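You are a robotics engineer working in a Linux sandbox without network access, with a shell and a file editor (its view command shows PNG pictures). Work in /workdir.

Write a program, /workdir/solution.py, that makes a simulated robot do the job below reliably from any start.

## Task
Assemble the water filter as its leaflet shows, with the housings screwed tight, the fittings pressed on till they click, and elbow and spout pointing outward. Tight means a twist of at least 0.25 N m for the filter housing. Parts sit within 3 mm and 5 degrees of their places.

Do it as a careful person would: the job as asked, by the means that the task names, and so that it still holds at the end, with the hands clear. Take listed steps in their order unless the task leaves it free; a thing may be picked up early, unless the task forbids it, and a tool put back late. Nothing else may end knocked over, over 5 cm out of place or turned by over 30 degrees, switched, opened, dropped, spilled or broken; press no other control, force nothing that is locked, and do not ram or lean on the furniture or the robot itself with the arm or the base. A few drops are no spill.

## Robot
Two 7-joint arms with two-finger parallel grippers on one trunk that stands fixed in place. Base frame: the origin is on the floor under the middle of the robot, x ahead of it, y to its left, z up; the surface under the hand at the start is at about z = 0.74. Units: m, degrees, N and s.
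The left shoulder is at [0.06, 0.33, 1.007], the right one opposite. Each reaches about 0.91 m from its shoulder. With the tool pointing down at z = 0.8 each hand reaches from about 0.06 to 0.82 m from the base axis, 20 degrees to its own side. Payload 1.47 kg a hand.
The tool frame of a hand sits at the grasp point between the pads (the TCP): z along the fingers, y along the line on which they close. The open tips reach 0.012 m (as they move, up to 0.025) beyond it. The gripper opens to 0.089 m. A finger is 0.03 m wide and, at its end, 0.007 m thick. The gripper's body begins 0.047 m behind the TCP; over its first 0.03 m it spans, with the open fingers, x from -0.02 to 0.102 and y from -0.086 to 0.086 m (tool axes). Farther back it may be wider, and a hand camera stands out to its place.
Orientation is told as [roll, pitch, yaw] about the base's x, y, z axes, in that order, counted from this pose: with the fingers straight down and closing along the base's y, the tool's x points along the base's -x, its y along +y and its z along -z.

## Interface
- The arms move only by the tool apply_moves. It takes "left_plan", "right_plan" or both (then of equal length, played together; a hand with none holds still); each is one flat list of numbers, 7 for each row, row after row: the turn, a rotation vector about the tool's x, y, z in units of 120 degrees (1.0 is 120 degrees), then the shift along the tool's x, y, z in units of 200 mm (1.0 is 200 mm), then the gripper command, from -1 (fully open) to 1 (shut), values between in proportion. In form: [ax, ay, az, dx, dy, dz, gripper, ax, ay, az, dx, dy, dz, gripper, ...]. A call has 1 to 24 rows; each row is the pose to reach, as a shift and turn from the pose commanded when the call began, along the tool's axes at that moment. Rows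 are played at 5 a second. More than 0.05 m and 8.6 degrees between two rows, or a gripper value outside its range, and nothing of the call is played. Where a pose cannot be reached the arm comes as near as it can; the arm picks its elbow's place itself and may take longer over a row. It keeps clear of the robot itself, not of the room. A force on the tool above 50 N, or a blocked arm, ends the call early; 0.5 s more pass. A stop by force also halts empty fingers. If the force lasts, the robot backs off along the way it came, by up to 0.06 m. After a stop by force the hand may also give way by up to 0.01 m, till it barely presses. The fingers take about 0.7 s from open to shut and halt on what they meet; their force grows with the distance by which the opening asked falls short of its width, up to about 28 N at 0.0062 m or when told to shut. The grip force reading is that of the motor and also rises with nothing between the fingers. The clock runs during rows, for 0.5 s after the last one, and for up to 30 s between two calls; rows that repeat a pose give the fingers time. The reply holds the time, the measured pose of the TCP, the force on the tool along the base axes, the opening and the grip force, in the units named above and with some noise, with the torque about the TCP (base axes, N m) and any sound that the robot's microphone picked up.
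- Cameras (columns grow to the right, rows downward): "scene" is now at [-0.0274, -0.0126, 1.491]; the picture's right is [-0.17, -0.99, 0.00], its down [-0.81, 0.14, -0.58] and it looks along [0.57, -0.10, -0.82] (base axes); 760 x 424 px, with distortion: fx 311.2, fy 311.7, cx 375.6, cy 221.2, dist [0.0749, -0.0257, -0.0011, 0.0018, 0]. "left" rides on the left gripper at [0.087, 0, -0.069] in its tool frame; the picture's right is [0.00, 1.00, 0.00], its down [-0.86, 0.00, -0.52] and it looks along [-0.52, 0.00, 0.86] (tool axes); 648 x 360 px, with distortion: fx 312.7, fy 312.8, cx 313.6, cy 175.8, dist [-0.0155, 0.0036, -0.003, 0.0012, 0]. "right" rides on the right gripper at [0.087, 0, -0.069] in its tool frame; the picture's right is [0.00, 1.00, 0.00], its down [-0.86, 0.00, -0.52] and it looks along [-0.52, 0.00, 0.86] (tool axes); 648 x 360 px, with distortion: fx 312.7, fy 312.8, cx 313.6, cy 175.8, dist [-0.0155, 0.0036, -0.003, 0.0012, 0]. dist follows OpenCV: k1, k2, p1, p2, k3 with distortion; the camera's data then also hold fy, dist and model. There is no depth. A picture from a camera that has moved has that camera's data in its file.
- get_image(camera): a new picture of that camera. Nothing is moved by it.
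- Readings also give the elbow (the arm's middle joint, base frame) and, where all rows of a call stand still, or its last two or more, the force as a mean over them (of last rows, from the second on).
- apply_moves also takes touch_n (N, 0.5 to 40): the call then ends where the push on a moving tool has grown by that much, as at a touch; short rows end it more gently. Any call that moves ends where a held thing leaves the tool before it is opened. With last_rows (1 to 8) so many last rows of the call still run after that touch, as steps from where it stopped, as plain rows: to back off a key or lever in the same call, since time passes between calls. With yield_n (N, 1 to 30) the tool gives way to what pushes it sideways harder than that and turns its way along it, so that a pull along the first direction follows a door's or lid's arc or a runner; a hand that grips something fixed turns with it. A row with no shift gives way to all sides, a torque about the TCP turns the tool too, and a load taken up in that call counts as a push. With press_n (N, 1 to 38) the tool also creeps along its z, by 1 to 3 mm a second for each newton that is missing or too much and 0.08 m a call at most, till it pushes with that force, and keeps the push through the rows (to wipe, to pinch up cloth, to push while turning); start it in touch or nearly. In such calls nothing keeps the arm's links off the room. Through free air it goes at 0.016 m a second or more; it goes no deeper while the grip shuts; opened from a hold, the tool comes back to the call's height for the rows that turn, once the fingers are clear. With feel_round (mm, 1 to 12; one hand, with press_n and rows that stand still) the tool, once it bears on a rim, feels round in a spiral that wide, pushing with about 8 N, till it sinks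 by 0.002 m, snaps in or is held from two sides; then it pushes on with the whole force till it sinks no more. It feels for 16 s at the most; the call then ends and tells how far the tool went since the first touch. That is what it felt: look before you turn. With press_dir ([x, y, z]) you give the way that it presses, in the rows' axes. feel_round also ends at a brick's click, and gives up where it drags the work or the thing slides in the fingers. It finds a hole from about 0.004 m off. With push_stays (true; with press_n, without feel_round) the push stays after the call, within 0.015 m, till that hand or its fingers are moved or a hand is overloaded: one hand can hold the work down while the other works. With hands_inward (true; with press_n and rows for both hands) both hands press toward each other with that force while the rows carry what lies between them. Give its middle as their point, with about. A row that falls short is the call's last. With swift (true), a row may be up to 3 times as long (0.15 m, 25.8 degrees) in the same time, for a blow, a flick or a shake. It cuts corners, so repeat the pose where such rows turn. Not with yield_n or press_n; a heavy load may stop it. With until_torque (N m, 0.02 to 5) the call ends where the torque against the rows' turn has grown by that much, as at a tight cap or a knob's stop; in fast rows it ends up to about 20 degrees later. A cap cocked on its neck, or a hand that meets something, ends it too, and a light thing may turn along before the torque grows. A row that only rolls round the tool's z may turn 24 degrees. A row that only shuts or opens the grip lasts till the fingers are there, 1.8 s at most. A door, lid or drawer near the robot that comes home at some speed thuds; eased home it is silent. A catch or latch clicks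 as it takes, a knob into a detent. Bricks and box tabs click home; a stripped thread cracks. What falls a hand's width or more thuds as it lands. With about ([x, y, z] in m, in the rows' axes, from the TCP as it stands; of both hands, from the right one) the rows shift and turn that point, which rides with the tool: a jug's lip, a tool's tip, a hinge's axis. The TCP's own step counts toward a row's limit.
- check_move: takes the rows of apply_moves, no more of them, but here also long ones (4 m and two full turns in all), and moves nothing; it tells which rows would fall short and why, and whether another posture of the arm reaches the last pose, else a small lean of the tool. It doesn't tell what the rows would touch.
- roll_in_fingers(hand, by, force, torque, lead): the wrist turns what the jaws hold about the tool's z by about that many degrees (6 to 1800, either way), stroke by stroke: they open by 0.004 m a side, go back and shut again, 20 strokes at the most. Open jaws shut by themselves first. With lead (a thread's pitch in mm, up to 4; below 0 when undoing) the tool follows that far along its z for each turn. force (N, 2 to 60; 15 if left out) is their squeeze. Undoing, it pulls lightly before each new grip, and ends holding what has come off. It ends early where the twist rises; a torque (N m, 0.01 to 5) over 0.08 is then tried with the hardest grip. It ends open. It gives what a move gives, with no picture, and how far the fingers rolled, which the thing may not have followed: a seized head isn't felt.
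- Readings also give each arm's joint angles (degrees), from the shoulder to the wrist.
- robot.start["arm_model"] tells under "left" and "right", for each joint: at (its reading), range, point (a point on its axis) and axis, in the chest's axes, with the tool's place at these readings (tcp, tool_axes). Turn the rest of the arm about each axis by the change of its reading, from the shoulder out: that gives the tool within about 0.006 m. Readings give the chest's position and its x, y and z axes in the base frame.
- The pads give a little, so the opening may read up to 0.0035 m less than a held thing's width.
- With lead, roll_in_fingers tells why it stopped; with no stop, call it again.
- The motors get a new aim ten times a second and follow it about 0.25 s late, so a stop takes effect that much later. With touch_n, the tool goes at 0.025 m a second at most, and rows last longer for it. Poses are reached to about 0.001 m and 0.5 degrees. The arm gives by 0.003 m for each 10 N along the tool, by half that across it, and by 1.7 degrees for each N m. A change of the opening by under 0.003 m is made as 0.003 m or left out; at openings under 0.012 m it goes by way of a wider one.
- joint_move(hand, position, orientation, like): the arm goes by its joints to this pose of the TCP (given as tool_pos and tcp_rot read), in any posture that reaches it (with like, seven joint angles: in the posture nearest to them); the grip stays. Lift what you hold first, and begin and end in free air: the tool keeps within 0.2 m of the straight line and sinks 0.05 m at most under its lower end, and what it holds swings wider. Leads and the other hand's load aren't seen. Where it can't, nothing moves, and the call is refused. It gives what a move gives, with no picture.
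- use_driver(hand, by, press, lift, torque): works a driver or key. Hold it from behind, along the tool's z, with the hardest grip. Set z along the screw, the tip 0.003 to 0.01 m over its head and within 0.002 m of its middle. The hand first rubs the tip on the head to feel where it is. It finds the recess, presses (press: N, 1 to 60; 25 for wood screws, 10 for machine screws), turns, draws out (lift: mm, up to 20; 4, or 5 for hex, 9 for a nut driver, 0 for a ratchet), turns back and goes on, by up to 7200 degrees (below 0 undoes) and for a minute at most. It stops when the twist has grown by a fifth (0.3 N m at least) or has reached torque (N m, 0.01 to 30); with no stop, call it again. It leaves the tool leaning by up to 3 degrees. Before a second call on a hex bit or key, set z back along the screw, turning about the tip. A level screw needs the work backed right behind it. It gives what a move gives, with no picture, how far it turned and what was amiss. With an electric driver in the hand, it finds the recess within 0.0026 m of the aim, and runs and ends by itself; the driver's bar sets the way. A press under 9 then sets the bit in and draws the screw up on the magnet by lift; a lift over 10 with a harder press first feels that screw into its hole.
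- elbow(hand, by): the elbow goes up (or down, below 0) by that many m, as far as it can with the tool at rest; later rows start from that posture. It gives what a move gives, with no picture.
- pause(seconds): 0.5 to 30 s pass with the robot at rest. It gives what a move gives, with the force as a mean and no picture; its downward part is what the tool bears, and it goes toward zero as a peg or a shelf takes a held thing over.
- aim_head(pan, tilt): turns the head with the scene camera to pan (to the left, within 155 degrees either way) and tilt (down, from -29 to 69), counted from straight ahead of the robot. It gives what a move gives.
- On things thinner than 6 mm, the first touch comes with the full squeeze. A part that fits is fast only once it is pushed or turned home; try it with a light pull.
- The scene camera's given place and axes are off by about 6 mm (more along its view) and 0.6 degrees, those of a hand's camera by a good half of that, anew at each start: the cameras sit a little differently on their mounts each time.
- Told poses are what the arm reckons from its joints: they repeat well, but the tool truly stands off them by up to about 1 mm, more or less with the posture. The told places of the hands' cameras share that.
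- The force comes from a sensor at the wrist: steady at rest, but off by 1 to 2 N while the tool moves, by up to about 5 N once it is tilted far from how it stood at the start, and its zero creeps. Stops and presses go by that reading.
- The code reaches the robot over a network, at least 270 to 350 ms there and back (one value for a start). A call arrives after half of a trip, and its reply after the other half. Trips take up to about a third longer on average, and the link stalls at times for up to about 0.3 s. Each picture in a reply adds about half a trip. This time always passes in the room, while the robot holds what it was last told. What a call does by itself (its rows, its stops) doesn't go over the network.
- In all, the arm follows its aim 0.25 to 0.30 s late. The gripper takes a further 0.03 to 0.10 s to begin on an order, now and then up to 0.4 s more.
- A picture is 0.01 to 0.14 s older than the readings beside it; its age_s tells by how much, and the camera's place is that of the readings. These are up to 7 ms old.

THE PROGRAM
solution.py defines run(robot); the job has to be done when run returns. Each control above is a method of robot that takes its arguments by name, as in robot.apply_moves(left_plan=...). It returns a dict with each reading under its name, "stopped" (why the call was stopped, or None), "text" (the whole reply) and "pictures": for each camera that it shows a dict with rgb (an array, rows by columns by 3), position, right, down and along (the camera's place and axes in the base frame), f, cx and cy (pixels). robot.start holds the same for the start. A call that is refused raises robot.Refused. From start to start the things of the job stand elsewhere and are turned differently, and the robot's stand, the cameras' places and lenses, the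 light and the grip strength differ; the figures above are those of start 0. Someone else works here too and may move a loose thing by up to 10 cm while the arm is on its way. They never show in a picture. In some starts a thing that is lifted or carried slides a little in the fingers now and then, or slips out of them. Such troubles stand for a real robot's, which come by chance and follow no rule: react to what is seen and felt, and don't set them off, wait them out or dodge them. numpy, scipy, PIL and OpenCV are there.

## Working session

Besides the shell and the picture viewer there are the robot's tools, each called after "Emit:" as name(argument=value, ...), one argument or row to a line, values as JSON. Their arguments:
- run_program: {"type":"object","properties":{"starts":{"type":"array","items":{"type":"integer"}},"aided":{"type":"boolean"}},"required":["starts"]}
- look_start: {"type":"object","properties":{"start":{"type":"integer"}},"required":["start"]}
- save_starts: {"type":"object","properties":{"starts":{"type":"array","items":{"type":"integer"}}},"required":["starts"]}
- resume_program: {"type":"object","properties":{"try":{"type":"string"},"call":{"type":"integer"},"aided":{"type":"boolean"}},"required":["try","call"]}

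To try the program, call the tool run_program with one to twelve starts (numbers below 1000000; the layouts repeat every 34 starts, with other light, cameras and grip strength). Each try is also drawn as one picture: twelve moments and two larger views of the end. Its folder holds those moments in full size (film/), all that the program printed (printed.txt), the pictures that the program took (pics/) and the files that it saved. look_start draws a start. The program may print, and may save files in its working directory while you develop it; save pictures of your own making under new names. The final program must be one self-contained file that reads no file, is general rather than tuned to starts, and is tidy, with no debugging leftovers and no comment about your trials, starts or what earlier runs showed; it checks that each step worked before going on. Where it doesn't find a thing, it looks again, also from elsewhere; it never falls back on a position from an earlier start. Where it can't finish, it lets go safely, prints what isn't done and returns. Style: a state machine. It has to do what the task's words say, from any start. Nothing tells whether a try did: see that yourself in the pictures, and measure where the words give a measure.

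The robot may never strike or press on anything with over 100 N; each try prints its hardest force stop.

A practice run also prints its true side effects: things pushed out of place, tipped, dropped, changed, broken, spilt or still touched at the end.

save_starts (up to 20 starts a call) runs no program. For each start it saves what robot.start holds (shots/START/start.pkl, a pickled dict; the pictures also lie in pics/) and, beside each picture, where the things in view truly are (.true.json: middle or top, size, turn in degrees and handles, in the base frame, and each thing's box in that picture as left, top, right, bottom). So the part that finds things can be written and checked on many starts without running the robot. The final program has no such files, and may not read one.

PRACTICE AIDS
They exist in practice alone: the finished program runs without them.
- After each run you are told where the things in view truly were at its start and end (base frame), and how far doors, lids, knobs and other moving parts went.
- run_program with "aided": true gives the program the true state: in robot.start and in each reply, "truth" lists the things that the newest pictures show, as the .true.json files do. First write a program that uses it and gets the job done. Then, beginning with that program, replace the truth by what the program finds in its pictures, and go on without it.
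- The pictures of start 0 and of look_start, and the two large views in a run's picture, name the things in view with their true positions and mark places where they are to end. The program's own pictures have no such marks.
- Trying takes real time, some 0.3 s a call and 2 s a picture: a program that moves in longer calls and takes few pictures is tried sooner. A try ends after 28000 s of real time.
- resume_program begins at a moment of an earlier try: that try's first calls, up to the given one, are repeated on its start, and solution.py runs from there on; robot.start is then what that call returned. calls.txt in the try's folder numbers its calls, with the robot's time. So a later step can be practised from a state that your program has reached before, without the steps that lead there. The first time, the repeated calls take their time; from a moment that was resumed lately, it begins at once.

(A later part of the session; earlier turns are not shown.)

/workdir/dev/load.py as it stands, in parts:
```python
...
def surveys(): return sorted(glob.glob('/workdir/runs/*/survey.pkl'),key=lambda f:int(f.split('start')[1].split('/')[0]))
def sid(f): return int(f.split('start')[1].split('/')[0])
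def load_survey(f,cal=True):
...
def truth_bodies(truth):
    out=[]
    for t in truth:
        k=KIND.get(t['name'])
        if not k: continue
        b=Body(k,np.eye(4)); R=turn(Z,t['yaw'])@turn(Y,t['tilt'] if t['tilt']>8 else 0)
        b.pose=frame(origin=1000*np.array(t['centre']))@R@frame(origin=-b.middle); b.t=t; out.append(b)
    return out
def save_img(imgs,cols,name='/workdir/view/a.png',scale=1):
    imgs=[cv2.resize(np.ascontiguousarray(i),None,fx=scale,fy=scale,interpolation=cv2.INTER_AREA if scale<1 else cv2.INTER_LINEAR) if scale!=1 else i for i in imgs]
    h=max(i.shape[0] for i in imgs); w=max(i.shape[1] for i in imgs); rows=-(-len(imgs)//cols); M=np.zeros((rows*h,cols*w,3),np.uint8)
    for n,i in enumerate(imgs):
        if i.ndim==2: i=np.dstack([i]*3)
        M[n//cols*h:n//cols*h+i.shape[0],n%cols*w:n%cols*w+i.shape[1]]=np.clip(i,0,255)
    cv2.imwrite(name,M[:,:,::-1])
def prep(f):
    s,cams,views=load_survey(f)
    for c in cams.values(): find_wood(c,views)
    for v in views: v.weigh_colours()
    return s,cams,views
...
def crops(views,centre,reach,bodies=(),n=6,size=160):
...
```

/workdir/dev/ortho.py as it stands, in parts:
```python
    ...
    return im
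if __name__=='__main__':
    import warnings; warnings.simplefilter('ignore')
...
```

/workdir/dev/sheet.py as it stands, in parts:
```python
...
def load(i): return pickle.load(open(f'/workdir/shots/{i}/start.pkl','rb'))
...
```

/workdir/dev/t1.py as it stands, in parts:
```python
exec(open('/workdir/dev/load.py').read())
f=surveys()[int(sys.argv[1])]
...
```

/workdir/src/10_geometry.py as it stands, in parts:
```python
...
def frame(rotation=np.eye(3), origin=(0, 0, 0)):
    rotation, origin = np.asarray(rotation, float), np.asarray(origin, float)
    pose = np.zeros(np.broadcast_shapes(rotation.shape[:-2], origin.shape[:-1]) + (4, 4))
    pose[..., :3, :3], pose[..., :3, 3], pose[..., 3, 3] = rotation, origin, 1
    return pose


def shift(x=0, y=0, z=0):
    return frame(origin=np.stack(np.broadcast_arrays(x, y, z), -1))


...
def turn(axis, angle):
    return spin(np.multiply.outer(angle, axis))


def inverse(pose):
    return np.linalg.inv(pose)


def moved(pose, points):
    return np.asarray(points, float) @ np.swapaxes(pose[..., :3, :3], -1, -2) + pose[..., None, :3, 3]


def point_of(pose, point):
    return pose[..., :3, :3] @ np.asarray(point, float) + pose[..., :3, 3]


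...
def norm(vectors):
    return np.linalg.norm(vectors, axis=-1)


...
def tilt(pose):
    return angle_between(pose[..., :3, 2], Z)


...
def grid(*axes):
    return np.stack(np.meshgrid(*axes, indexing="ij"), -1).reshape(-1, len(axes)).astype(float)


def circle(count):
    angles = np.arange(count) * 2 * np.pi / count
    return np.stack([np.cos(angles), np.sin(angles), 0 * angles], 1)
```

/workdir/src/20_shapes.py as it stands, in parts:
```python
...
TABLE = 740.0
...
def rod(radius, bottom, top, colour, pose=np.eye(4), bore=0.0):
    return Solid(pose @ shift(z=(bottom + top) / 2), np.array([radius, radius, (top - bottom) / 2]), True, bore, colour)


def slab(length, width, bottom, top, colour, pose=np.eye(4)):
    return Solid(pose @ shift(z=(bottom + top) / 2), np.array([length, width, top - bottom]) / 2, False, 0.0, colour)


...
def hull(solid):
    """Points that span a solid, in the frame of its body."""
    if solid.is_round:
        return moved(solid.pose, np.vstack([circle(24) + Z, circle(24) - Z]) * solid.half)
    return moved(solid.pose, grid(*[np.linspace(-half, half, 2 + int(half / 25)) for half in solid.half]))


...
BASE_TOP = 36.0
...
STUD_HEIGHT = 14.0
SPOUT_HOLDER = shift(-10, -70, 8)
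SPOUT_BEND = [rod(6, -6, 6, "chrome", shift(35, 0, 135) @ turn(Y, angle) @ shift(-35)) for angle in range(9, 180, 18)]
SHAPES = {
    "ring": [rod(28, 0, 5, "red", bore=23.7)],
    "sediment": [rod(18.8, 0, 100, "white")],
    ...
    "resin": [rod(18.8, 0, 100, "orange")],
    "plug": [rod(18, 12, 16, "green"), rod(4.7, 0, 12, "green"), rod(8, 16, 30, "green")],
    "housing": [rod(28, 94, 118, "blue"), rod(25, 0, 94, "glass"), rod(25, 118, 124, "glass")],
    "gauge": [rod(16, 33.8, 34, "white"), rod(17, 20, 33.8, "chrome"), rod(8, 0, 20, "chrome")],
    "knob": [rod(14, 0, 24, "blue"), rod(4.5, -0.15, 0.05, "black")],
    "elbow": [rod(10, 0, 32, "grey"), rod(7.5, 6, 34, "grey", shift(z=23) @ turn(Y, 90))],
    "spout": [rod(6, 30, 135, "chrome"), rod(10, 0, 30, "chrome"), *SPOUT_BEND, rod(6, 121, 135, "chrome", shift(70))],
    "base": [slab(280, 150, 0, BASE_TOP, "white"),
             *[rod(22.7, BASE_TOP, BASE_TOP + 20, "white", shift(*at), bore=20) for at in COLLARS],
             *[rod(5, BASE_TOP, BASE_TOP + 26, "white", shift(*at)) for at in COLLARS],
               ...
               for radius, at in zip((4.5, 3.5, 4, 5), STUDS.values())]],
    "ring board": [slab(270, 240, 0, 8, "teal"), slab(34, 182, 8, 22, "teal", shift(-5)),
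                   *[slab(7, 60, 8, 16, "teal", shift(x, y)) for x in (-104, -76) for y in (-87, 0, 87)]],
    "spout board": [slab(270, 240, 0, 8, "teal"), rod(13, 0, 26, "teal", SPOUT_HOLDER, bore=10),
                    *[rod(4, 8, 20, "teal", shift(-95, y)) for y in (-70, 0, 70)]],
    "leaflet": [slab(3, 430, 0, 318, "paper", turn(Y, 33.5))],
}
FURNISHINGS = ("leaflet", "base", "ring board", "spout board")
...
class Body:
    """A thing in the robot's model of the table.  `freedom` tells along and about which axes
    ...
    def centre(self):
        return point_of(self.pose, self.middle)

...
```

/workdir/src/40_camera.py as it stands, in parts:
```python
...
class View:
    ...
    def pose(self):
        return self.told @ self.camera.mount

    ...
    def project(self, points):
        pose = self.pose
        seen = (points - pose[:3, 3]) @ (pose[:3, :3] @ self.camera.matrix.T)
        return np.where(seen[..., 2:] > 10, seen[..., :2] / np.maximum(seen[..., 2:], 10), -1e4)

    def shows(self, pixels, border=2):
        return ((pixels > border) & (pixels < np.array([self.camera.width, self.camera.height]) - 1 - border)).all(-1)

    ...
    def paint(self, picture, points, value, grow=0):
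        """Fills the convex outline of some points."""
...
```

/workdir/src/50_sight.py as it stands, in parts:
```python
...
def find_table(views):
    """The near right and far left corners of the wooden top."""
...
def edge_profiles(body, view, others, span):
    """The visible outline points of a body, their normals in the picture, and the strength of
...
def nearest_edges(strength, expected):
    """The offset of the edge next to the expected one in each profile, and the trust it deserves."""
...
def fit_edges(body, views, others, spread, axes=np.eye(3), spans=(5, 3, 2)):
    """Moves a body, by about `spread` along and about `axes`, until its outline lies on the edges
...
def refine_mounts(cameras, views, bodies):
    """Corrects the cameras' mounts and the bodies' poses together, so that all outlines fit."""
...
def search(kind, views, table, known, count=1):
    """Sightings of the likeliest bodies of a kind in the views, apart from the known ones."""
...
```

View /workdir/view/a.png

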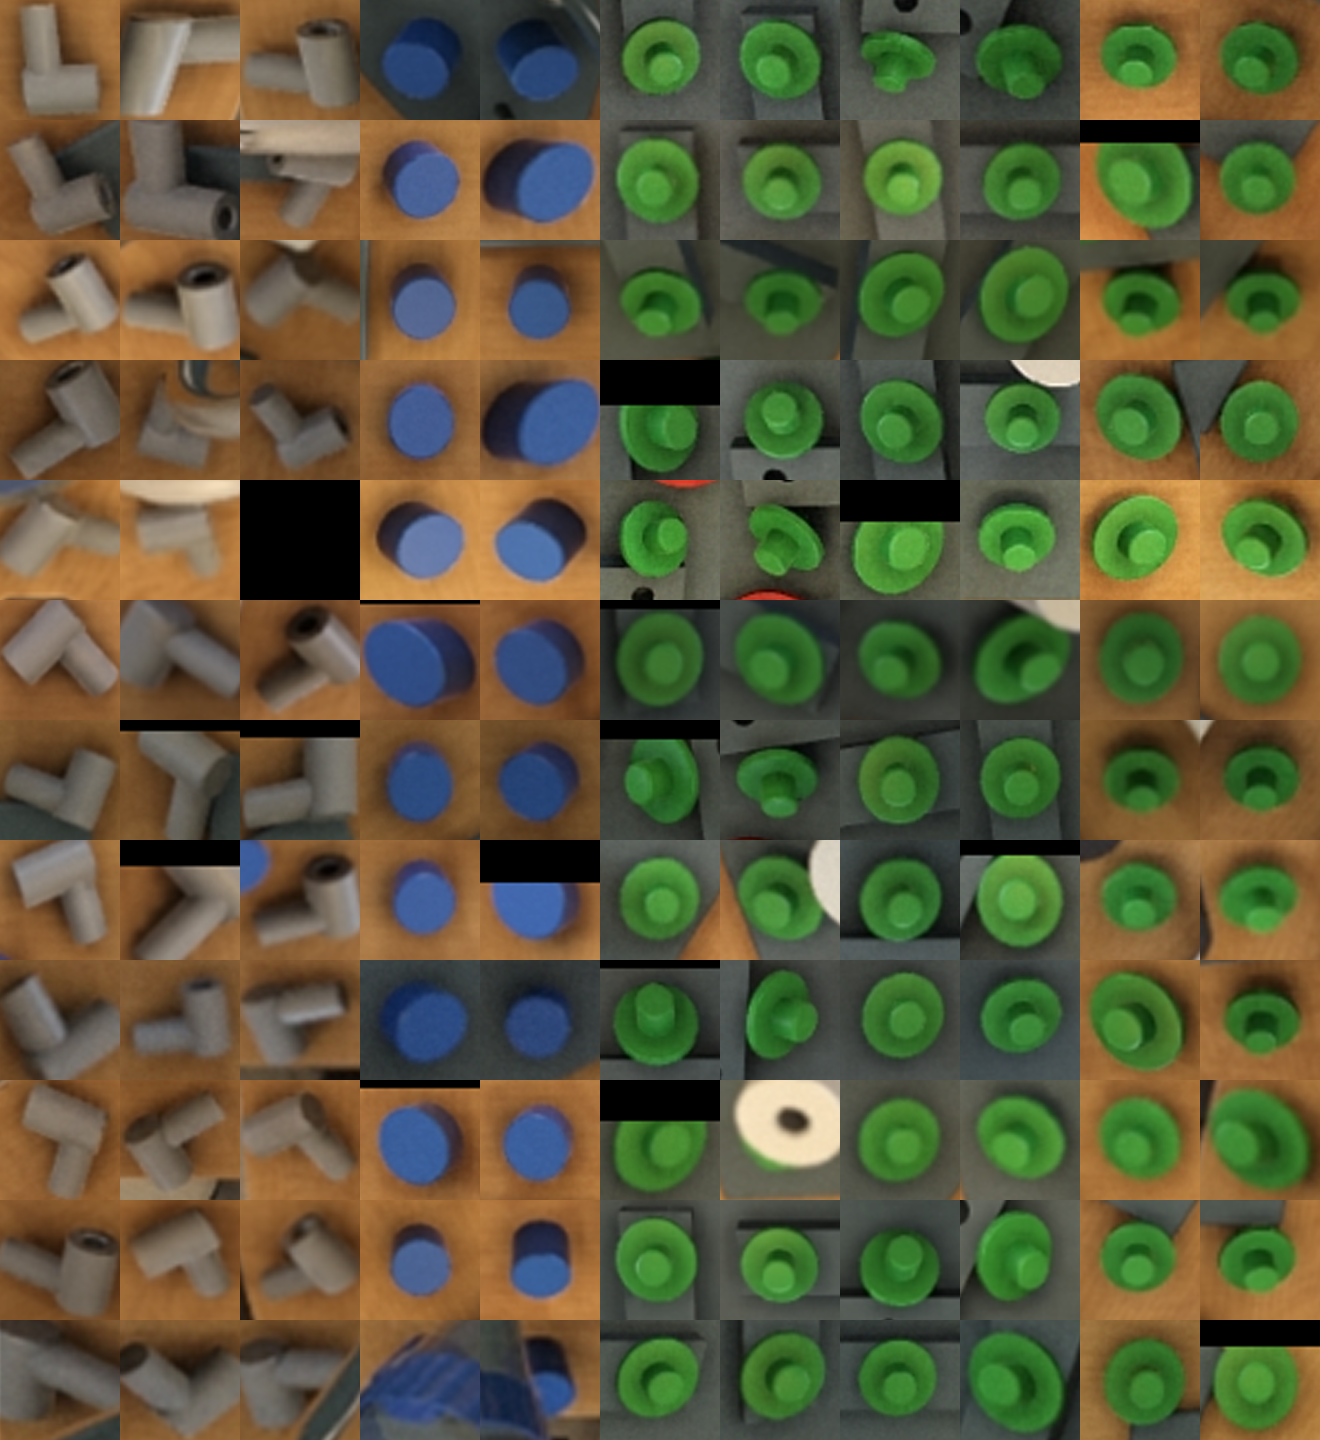

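```bash
cd /workdir && cat > dev/ref.py <<'E'
# reference poses for each survey, from truth centres + edge fits
exec(open('/workdir/dev/load.py').read())
def edge_merit(b,views,others,span=2):
    m=[]
    for v in views:
        f=edge_profiles(b,v,others,span)
        if f:
            t,tr=nearest_edges(f[3],np.zeros(len(f[3]))); m.append(tr*np.exp(-t**2/2/0.6**2))
    return np.concatenate(m).mean() if m else 0
def make(f):
    s,cams,views=prep(f); table=find_table(views); known=[]
    known+=[search('leaflet',views,table,known)[0].body]
    T=truth_bodies(s['truth'])
    known+=[b for b in T if b.kind=='base']
    boards=sorted([o.body for o in search('spout board',views,table,known,2)],key=lambda b:-b.centre[1])
    known+=[Body('ring board',boards[0].pose),boards[1]]
    T=[b for b in T if b.kind!='base']
    flat=[b for b in T if b.t['tilt']<3]
    for b in flat: b.freedom=FLAT
    for b in known+flat: fit_edges(b,views,[o for o in known+flat if o is not b],b.freedom*3)
    known+=flat
    refine_mounts(list(cams.values()),views,known[1:])
    for b in T:
        if b in flat: continue
        c=b.centre; t=b.t['tilt']; C=[]
        near=sorted([v for v in views if v.shows(v.project(c[None]))[0]],key=lambda v:norm(v.eye-c))[:5]
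        for a in range(0,360,10):
            Rs=[turn(Z,a)@turn(Y,tt) for tt in {t,180-t}]
            if b.kind=='elbow': Rs=[R@turn(Z,q) for R in Rs for q in (90,-90,45,-45,135,-135)]
            for R in Rs:
                b.pose=frame(origin=c)@R@frame(origin=-b.middle); C.append((edge_merit(b,near,[],3),b.pose))
        best=[]
        for m,p in sorted(C,key=lambda x:-x[0])[:8]:
            b.pose=p; best.append((fit_edges(b,views,known,np.array([1.5,1.5,.7,5,5,5])),b.pose))
        b.pose=max(best,key=lambda x:x[0])[1]; known.append(b)
    C=[]
    for a in range(0,360,8):
        b=Body('spout',known[3].pose@SPOUT_HOLDER@turn(Z,a),freedom=FLAT); C.append((edge_merit(b,views,known,3),a,b))
    m,a,b=max(C,key=lambda c:c[0]); sup=fit_edges(b,views,known,np.array([2,2,.3,1.5,1.5,5])); known.append(b)
    print(sid(f),'spout',a,round(sup,2),(inverse(known[3].pose)@b.pose)[:3,3],round(tilt(b.pose),1),flush=True)
    pickle.dump(dict(table=table,errors={k:c.errors for k,c in cams.items()},bodies=[(b.kind,b.pose,b.freedom) for b in known]),open(f[:-4]+'_ref.pkl','wb'))
def load_ref(f,colours=False):
    s,cams,views=prep(f) if colours else load_survey(f); d=pickle.load(open(f[:-4]+'_ref.pkl','rb'))
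    for k in cams: cams[k].errors=d['errors'][k]
    return s,cams,views,d['table'],[Body(k,p,freedom=fr) for k,p,fr in d['bodies']]
if __name__=='__main__' and sys.argv[0].endswith('ref.py'):
    for f in surveys()[int(sys.argv[1])::2]:
        if not os.path.exists(f[:-4]+'_ref.pkl'): make(f)
E
export OMP_NUM_THREADS=1 OPENBLAS_NUM_THREADS=1; time (python3 dev/ref.py 0 & python3 dev/ref.py 1; wait)
cat > dev/t2.py <<'E'
exec(open('/workdir/dev/ref.py').read())
rows=[]
for f in surveys():
    s,cams,views,table,B=load_ref(f)
    for k,n in (('elbow',2),('housing',2),('spout',2),('leaflet',1)):
        for b in B:
            if b.kind==k: rows+=crops(views,b.centre,b.reach,[b],n=n,size=140)
save_img(rows,11)
E
python3 dev/t2.py
```

```text
35 spout 88 0.52 [ -9.8 -74.1   8.6] 0.7
34 spout 88 0.51 [-10.5 -73.5   8.1] 0.2
37 spout 88 0.44 [-10.  -73.8   8.5] 0.5
36 spout 88 0.45 [-10.  -74.8   8.5] 0.8
39 spout 304 0.51 [ -9.8 -73.4   7.9] 0.7
38 spout 88 0.46 [-10.7 -74.3   8.4] 0.6
41 spout 88 0.41 [ -9.9 -73.6   8.2] 0.4
40 spout 88 0.38 [-10.3 -75.2   8.6] 1.0
43 spout 88 0.45 [ -9.5 -74.    8.4] 0.5
42 spout 88 0.32 [ -9.5 -74.1   8.5] 1.1
45 spout 88 0.46 [ -9.1 -74.4   8.3] 0.6
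44 spout 88 0.45 [ -9.4 -74.3   8.5] 0.7
real	1m42.970s
user	3m17.720s
sys	0m1.188s
```

View /workdir/view/a.png

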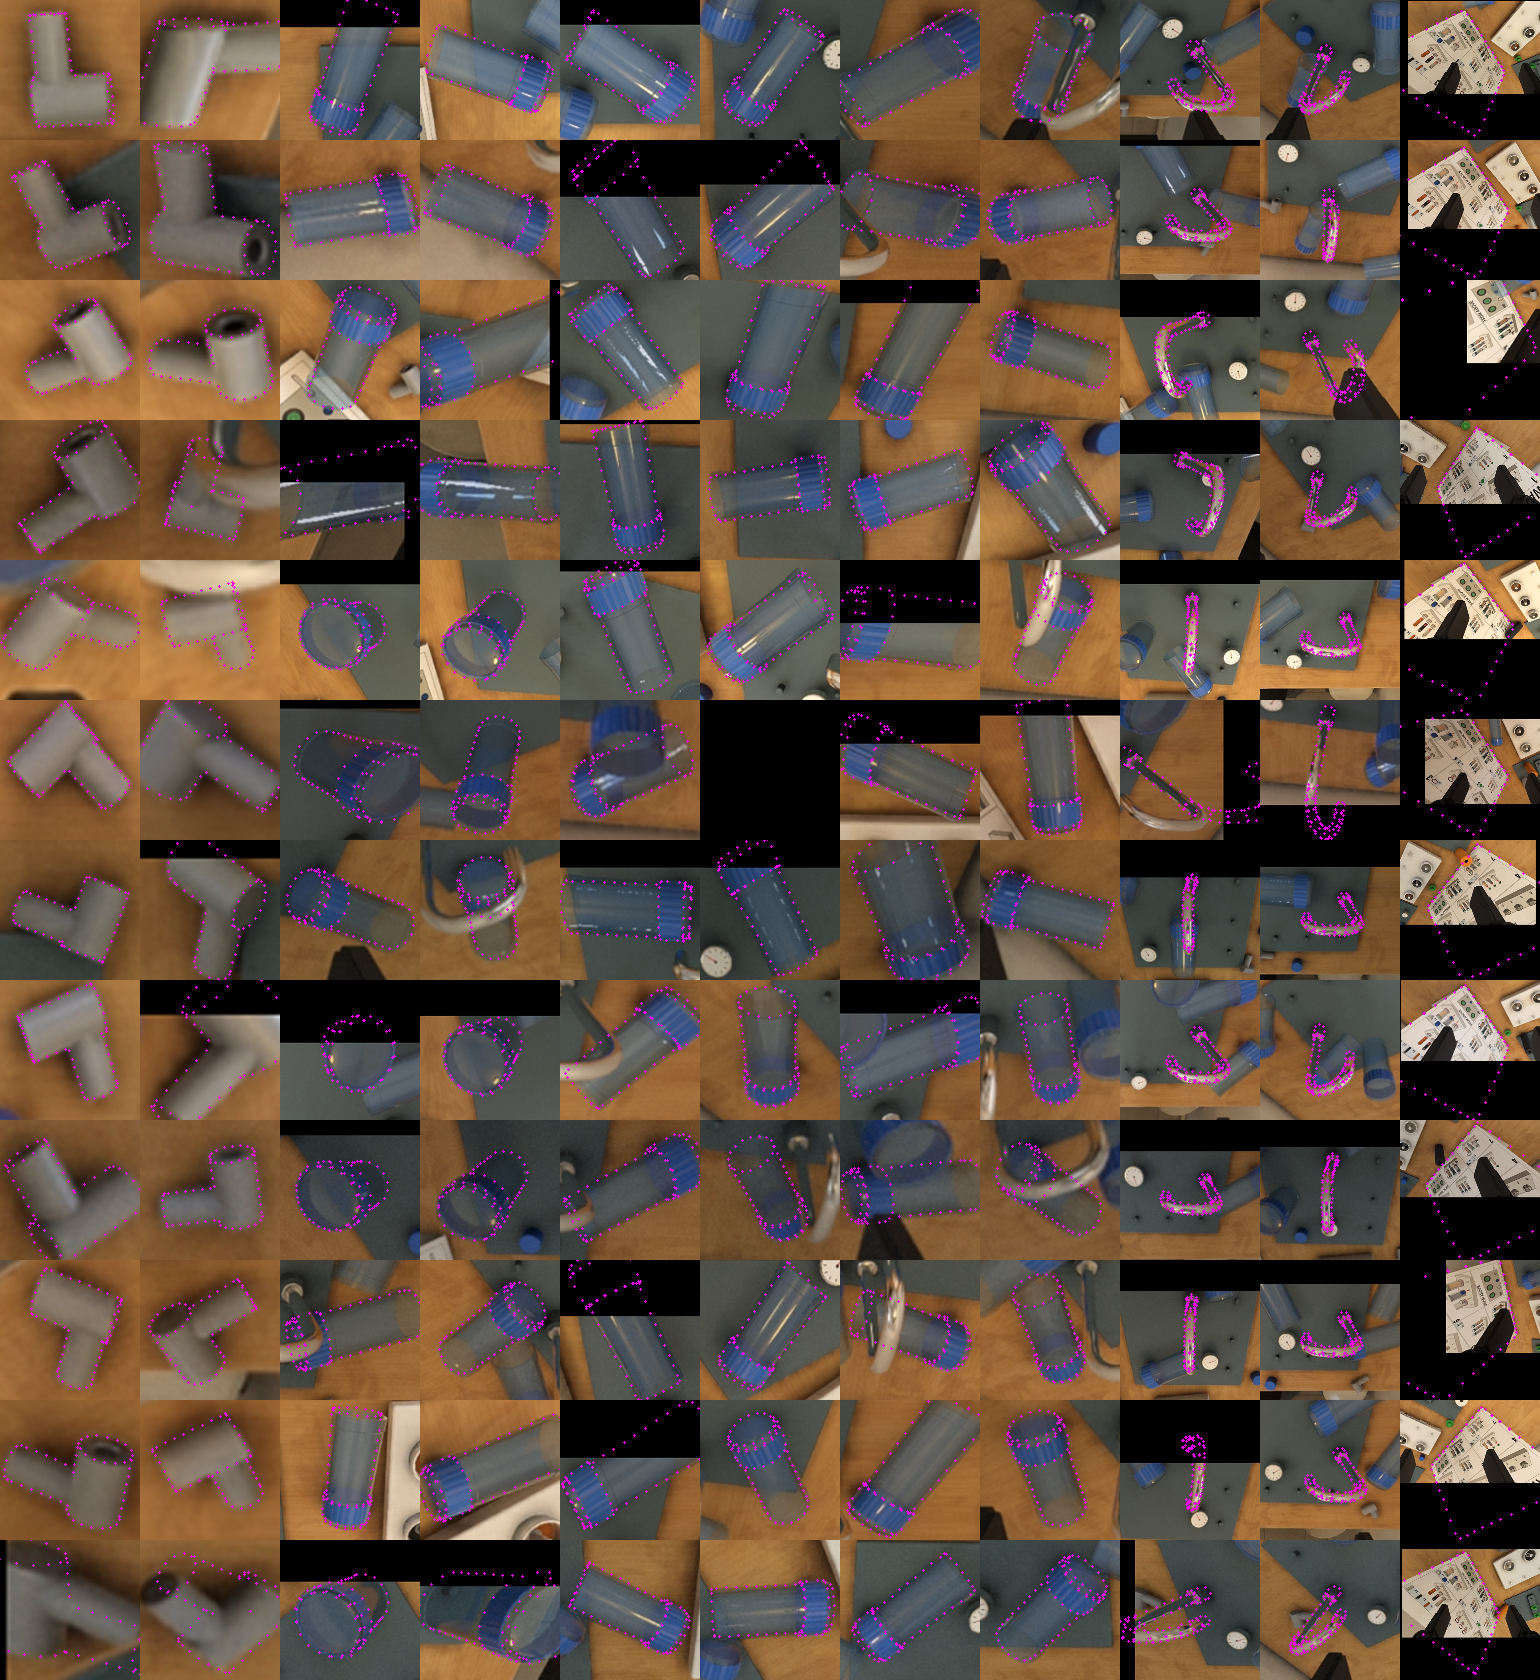

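```bash
cd /workdir && cat > dev/shapefit.py <<'E'
exec(open('/workdir/dev/ref.py').read())
def bend(R,h,r): return [rod(r,-R*0.16,R*0.16,"chrome", shift(R, 0, h) @ turn(Y, angle) @ shift(-R)) for angle in range(9, 180, 18)]
M={
'plug':(dict(rf=18,f0=12,f1=16,rs=4.7,rk=8,top=30),lambda rf,f0,f1,rs,rk,top:[rod(rf,f0,f1,'green'),rod(rs,0,f0,'green'),rod(rk,f1,top,'green')]),
'elbow':(dict(r=10,h=32,rn=7.5,zn=23,l=34),lambda r,h,rn,zn,l:[rod(r,0,h,'grey'),rod(rn,6,l,'grey',shift(z=zn)@turn(Y,90))]),
'gauge':(dict(rf=16,r=17,z=20,rs=8,top=34),lambda rf,r,z,rs,top:[rod(rf,top-.2,top,'white'),rod(r,z,top-.2,'chrome'),rod(rs,0,z,'chrome')]),
'knob':(dict(r=14,h=24),lambda r,h:[rod(r,0,h,'blue')]),
'ring':(dict(r=28,h=5,b=23.7),lambda r,h,b:[rod(r,0,h,'red',bore=b)]),
'resin':(dict(r=18.8,h=100),lambda r,h:[rod(r,0,h,'orange')]),
'housing':(dict(rb=28,b0=94,b1=118,r=25,rd=25,top=124,z0=0),lambda rb,b0,b1,r,rd,top,z0:[rod(rb,b0,b1,'blue'),rod(r,z0,b0,'glass'),rod(rd,b1,top,'glass')]),
'spout':(dict(r=6,R=35,h=135,tip=121,rf=10,hf=30),lambda r,R,h,tip,rf,hf:[rod(r,hf,h,'chrome'),rod(rf,0,hf,'chrome'),*bend(R,h,r),rod(r,tip,h,'chrome',shift(2*R))]),
'base':(dict(l=280,w=150,rc=22.7,bc=20,hc=20,cx=87,cy=32,sy=-50),lambda l,w,rc,bc,hc,cx,cy,sy:[slab(l,w,0,36,'white'),*[rod(rc,36,36+hc,'white',shift(x,cy),bore=bc) for x in (-cx,0,cx)],*[rod(r,36,50,'chrome',shift(a[0],sy)) for r,a in zip((4.5,3.5,4,5),STUDS.values())]]),
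'ring board':(dict(l=270,w=240,rx=-5,rl=34,rw=182,rh=22),lambda l,w,rx,rl,rw,rh:[slab(l,w,0,8,'teal'),slab(rl,rw,8,rh,'teal',shift(rx)),*SHAPES['ring board'][2:]]),
'spout board':(dict(hx=-10,hy=-70,r=13,h=26,b=10),lambda hx,hy,r,h,b:[slab(270,240,0,8,'teal'),rod(r,0,h,'teal',shift(hx,hy,8),bore=b)]),
'leaflet':(dict(w=430,h=318,a=33.5),lambda w,h,a:[slab(3,w,0,h,'paper',turn(Y,a))]),
}
D=[load_ref(f) for f in surveys()[:11:2]]
for kind in sys.argv[1:]:
    P,mk=M[kind]
    def score(P):
        sol=mk(**P); m=[]
        for s,cams,views,table,B in D:
            for b in B:
                if b.kind!=kind: continue
                n=Body(kind,b.pose,sol,b.freedom); oth=[o for o in B if o is not b and norm(o.centre-b.centre)<b.reach+o.reach+40]
                vs=sorted([v for v in views if v.shows(v.project(b.centre[None]))[0]],key=lambda v:norm(v.eye-b.centre))[:4]
                fit_edges(n,vs,oth,b.freedom*2,spans=(3,)); m.append(edge_merit(n,vs,oth))
        return np.mean(m)
    print(kind,round(score(P),3))
    for k in list(P)*1:
        ds=np.array([-2,-1,-.5,0,.5,1,2])*(2 if kind in('leaflet','spout board') or k in('tip','hf','rw') else 1); sc=[score({**P,k:P[k]+d}) for d in ds]
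        P[k]+=ds[np.argmax(sc)]; print('  ',k,P[k],(1000*np.array(sc)).astype(int),flush=True)
E
export OMP_NUM_THREADS=1 OPENBLAS_NUM_THREADS=1; time (python3 dev/shapefit.py plug elbow gauge knob ring resin housing > /tmp/a.txt & python3 dev/shapefit.py spout base 'ring board' 'spout board' leaflet > /tmp/b.txt; wait); cat /tmp/a.txt /tmp/b.txt
```

```text
plug 0.642
   rf 17.5 [429 576 647 642 545 441 340]
   f0 14.0 [632 646 648 647 648 651 653]
   f1 16.5 [610 638 650 653 654 643 600]
   rs 2.7 [655 654 654 654 654 653 653]
   rk 7.5 [556 648 680 655 585 519 454]
   top 30.0 [640 669 676 680 675 665 636]
elbow 0.639
   r 10.0 [493 562 610 639 603 529 449]
   h 31.5 [585 633 640 639 624 603 552]
   rn 7.5 [548 586 621 640 615 574 508]
   zn 23.0 [594 634 638 640 631 617 565]
   l 34.0 [605 628 636 640 634 625 594]
gauge 0.567
   rf 17.0 [410 394 445 566 723 788 510]
   r 17.0 [555 679 768 788 705 587 486]
   z 21.0 [764 777 784 788 793 795 793]
   rs 7.0 [798 798 798 795 792 790 781]
   top 34.5 [627 732 773 798 804 786 695]
knob 0.71
   r 13.5 [286 579 734 710 526 344 261]
   h 24.0 [665 716 732 734 728 703 639]
ring 0.603
   r 28.5 [375 417 487 603 706 693 453]
   h 6.0 [568 637 674 706 727 733 688]
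   b 23.7 [522 587 674 733 700 603 473]
resin 0.772
   r 18.8 [331 527 695 771 631 442 334]
   h 99.5 [712 777 786 771 735 691 624]
housing 0.396
   rb 28.0 [370 383 392 396 382 351 303]
   b0 95.0 [359 379 388 396 401 402 391]
   b1 117.0 [419 419 411 402 393 386 377]
   r 26.0 [373 389 403 419 429 432 431]
   rd 26.0 [414 420 425 432 438 438 433]
   top 124.5 [425 431 434 438 439 434 415]
   z0 2.0 [428 435 438 439 443 450 458]
spout 0.355
   r 6.0 [297 318 347 355 300 241 180]
   R 35.0 [317 336 342 355 353 348 346]
   h 136.0 [311 335 348 355 354 355 340]
   tip 125.0 [352 355 353 355 354 356 359]
   rf 10.0 [331 341 352 359 355 342 317]
   hf 30.0 [338 352 358 359 355 349 341]
base 0.483
   l 278.0 [494 493 488 482 475 466 449]
   w 149.0 [506 508 502 494 482 470 451]
   rc 20.7 [513 482 495 508 506 487 441]
   bc 20.0 [443 485 506 513 467 440 424]
   hc 19.0 [532 545 534 513 489 467 439]
   cx 87.0 [495 526 541 545 536 518 485]
   cy 32.0 [488 528 542 545 537 519 466]
   sy -50.0 [520 534 541 545 545 539 524]
ring board 0.554
   l 269.0 [568 572 566 554 539 525 501]
   w 239.0 [591 592 584 572 559 547 532]
   rx -4.0 [548 581 590 592 605 617 582]
   rl 32.0 [625 625 620 617 612 603 569]
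   rw 180.0 [627 637 633 625 619 616 616]
   rh 21.5 [629 639 640 637 632 624 608]
spout board 0.549
   hx -6.0 [549 549 548 548 548 549 552]
   hy -74.0 [562 559 557 552 548 546 541]
   r 11.0 [582 587 571 562 555 544 538]
   h 26.0 [585 585 585 587 587 586 586]
   b 6.0 [594 587 586 587 590 561 545]
leaflet 0.564
   w 429.0 [510 562 565 564 555 546 496]
   h 322.0 [562 561 562 565 565 564 567]
   a 31.5 [568 584 575 567 554 545 528]
real	0m48.841s
user	1m33.807s
sys	0m0.738s
```

```bash
cd /workdir && python3 - <<'E'
s=open('src/20_shapes.py').read()
for a,b in [('shift(-10, -70, 8)','shift(-10, -74, 8)'),
('rod(28, 0, 5, "red", bore=23.7)','rod(28.4, 0, 5.4, "red", bore=23.7)'),
('rod(18, 12, 16, "green"), rod(4.7, 0, 12, "green"), rod(8, 16, 30, "green")','rod(17.7, 12, 16.2, "green"), rod(4.7, 0, 12, "green"), rod(7.6, 16.2, 30, "green")'),
('rod(28, 94, 118, "blue"), rod(25, 0, 94, "glass"), rod(25, 118, 124, "glass")','rod(28, 95, 116, "blue"), rod(26, 0, 95, "glass"), rod(26, 116, 124, "glass")'),
('rod(16, 33.8, 34, "white"), rod(17, 20, 33.8, "chrome"), rod(8, 0, 20, "chrome")','rod(17, 34, 34.3, "white"), rod(17, 21, 34, "chrome"), rod(8, 0, 21, "chrome")'),
('rod(14, 0, 24, "blue")','rod(13.7, 0, 24, "blue")'),
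('slab(280, 150, 0, BASE_TOP','slab(279, 149, 0, BASE_TOP'),('rod(22.7, BASE_TOP, BASE_TOP + 20','rod(22.4, BASE_TOP, BASE_TOP + 19.3'),
('slab(270, 240, 0, 8, "teal"), slab(34, 182, 8, 22, "teal", shift(-5))','slab(269, 239, 0, 8, "teal"), slab(32, 180, 8, 22, "teal", shift(-4.5))'),
('slab(270, 240, 0, 8, "teal"), rod(13','slab(269, 239, 0, 8, "teal"), rod(13'),
('turn(Y, 33.5)','turn(Y, 31.5)'),('rod(6, 121, 135','rod(6, 123, 135')]:
    assert a in s,a; s=s.replace(a,b)
open('src/20_shapes.py','w').write(s)
E
cat > dev/colours.py <<'E'
exec(open('/workdir/dev/ref.py').read())
S={}
rng=np.random.default_rng(0)
for f in surveys():
    s,cams,views,table,B=load_ref(f,True)
    for v in views:
        tints, gains = v.tints() - v.camera.wood, []
        for name in ("wood", "teal"):
            o = tints[::3, ::3].reshape(-1, 3) - COLOURS[name][0]; gains.append(o[(norm(o[:, :2]) < 0.08) & (np.abs(o[:, 2]) < 0.6)])
        tints-=np.median(np.vstack([gains[0], gains[1][::4], np.zeros((100, 3))]),0)
        lab=np.zeros(v.rgb.shape[:2],np.uint8); names=['none','wood']
        v.paint(lab,grid(np.linspace(*table[:, 0], 30), np.linspace(*table[:, 1], 30), [TABLE]),1)
        for b in sorted(B,key=lambda b:(b.kind not in FURNISHINGS,-norm(b.centre-v.eye))):
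            for so in sorted(b.solids,key=lambda s:(s.colour!='glass',-norm(point_of(b.pose,s.pose[:3,3])-v.eye)) if b.kind not in FURNISHINGS else 0):
                n=so.colour+':'+b.kind+('' if so is b.solids[0] or b.kind not in FURNISHINGS else '+')
                m=np.zeros_like(lab); v.paint(m,moved(b.pose,hull(so)),1)
                if b.kind=='ring': v.paint(m,moved(b.pose@so.pose,circle(24)*24),0)
                if so.colour=='glass':
                    for u in np.unique(lab[m>0]):
                        nn='glass/'+names[u].split(':')[0].split('/')[-1]
                        if nn not in names: names.append(nn)
                        lab[(m>0)&(lab==u)]=names.index(nn)
                else:
                    if n not in names: names.append(n)
                    lab[m>0]=names.index(n)
        for so in v.fingers.solids: v.paint(lab,moved(v.tool,hull(so)),0,3)
        for i,n in enumerate(names[1:],1):
            x=tints[cv2.erode((lab==i).astype(np.uint8),np.ones((3,3),np.uint8))>0]
            if len(x)>10: S.setdefault(n,[]).append(x[rng.integers(len(x),size=60)])
S={k:np.vstack(v) for k,v in S.items()}; pickle.dump(S,open('/tmp/S.pkl','wb'))
np.set_printoptions(precision=2)
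for k,x in sorted(S.items()):
    p=np.percentile(x,[16,50,84],axis=0); print('%-20s'%k,len(x),p[1],p[0]-p[1],p[2]-p[1])
import matplotlib; matplotlib.use('Agg'); import matplotlib.pyplot as plt
fig,ax=plt.subplots(1,2,figsize=(16,8))
for k,c in (('wood','orange'),('teal:spout board','teal'),('teal:ring board+','c'),('white:base','y'),('grey:elbow','r'),('glass/teal','b'),('glass/wood','m'),('black:carbon','k'),('blue:housing','navy'),('white:sediment','g')):
    x=S[k][rng.integers(len(S[k]),size=1200)]; ax[0].plot(x[:,0],x[:,1],'.',ms=2,color=c,label=k); ax[1].plot(x[:,0],x[:,2],'.',ms=2,color=c)
ax[0].legend(); ax[0].set_xlim(-.9,.2); ax[1].set_xlim(-.9,.2); ax[0].set_ylim(-.3,1.3); plt.tight_layout(); plt.savefig('/workdir/view/a.png',dpi=90)
E
python3 dev/colours.py
```

```text
black:carbon         4620 [-0.21  0.47 -1.39] [-0.06 -0.09 -0.23] [0.07 0.07 0.39]
blue:housing         5760 [-0.53  0.88 -0.35] [-0.18 -0.21 -0.23] [0.14 0.14 0.17]
blue:knob            4800 [-0.66  1.   -0.35] [-0.14 -0.12 -0.7 ] [0.29 0.06 0.18]
chrome:base+         6780 [-0.26  0.43  0.27] [-0.02 -0.02 -0.13] [0.02 0.03 0.13]
chrome:gauge         4020 [-0.42  0.49 -0.56] [-0.03 -0.04 -0.31] [0.05 0.03 0.09]
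chrome:spout         3420 [-0.27  0.44 -0.25] [-0.16 -0.13 -0.34] [0.12 0.07 0.51]
glass/blue           240 [-0.32  0.61 -0.57] [-0.2  -0.07 -0.17] [0.08 0.18 0.7 ]
glass/none           780 [-0.39  0.6  -0.25] [-0.07 -0.1  -0.29] [0.09 0.06 0.16]
glass/paper          480 [-0.38  0.56  0.01] [-0.06 -0.05 -0.16] [0.04 0.06 0.2 ]
glass/teal           5340 [-0.47  0.65 -0.36] [-0.05 -0.07 -0.2 ] [0.06 0.05 0.21]
glass/white          1200 [-0.28  0.46 -0.2 ] [-0.05 -0.06 -0.2 ] [0.04 0.05 0.57]
glass/wood           5220 [-0.34  0.51 -0.21] [-0.06 -0.16 -0.16] [0.14 0.07 0.12]
green:plug           6360 [-1.03 -0.32 -0.06] [-0.12 -0.08 -0.21] [0.13 0.1  0.15]
grey:elbow           4200 [-0.27  0.45 -0.05] [-0.03 -0.07 -0.45] [0.08 0.05 0.17]
orange:resin         4800 [ 0.28 -0.53 -0.43] [-0.09 -0.12 -0.29] [0.09 0.13 0.36]
paper:leaflet        7080 [-0.26  0.44  0.34] [-0.03 -0.06 -0.32] [0.04 0.04 0.16]
red:ring             6180 [ 0.8   0.37 -0.97] [-0.15 -0.05 -0.36] [0.1  0.05 0.17]
teal:ring board      6960 [-0.38  0.47 -0.38] [-0.03 -0.04 -0.25] [0.04 0.04 0.14]
teal:ring board+     6600 [-0.39  0.49 -0.37] [-0.03 -0.03 -0.55] [0.05 0.04 0.16]
teal:spout board     6120 [-0.41  0.51 -0.35] [-0.03 -0.03 -0.12] [0.02 0.02 0.1 ]
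teal:spout board+    4860 [-0.42  0.51 -0.75] [-0.03 -0.04 -0.35] [0.03 0.04 0.4 ]
white:base           7500 [-0.28  0.45  0.45] [-0.01 -0.04 -0.23] [0.04 0.02 0.13]
white:base+          6960 [-0.25  0.41 -0.08] [-0.04 -0.08 -0.53] [0.07 0.06 0.36]
white:gauge          4140 [-0.28  0.46  0.52] [-0.02 -0.02 -0.11] [0.02 0.02 0.07]
white:sediment       5700 [-0.27  0.43  0.14] [-0.03 -0.06 -0.31] [0.04 0.05 0.29]
wood                 8640 [-0.    0.   -0.03] [-0.02 -0.03 -0.13] [0.03 0.04 0.09]Traceback (most recent call last):
  File "/workdir/dev/colours.py", line 34, in <module>
    import matplotlib; matplotlib.use('Agg'); import matplotlib.pyplot as plt
    ^^^^^^^^^^^^^^^^^
ModuleNotFoundError: No module named 'matplotlib'
```

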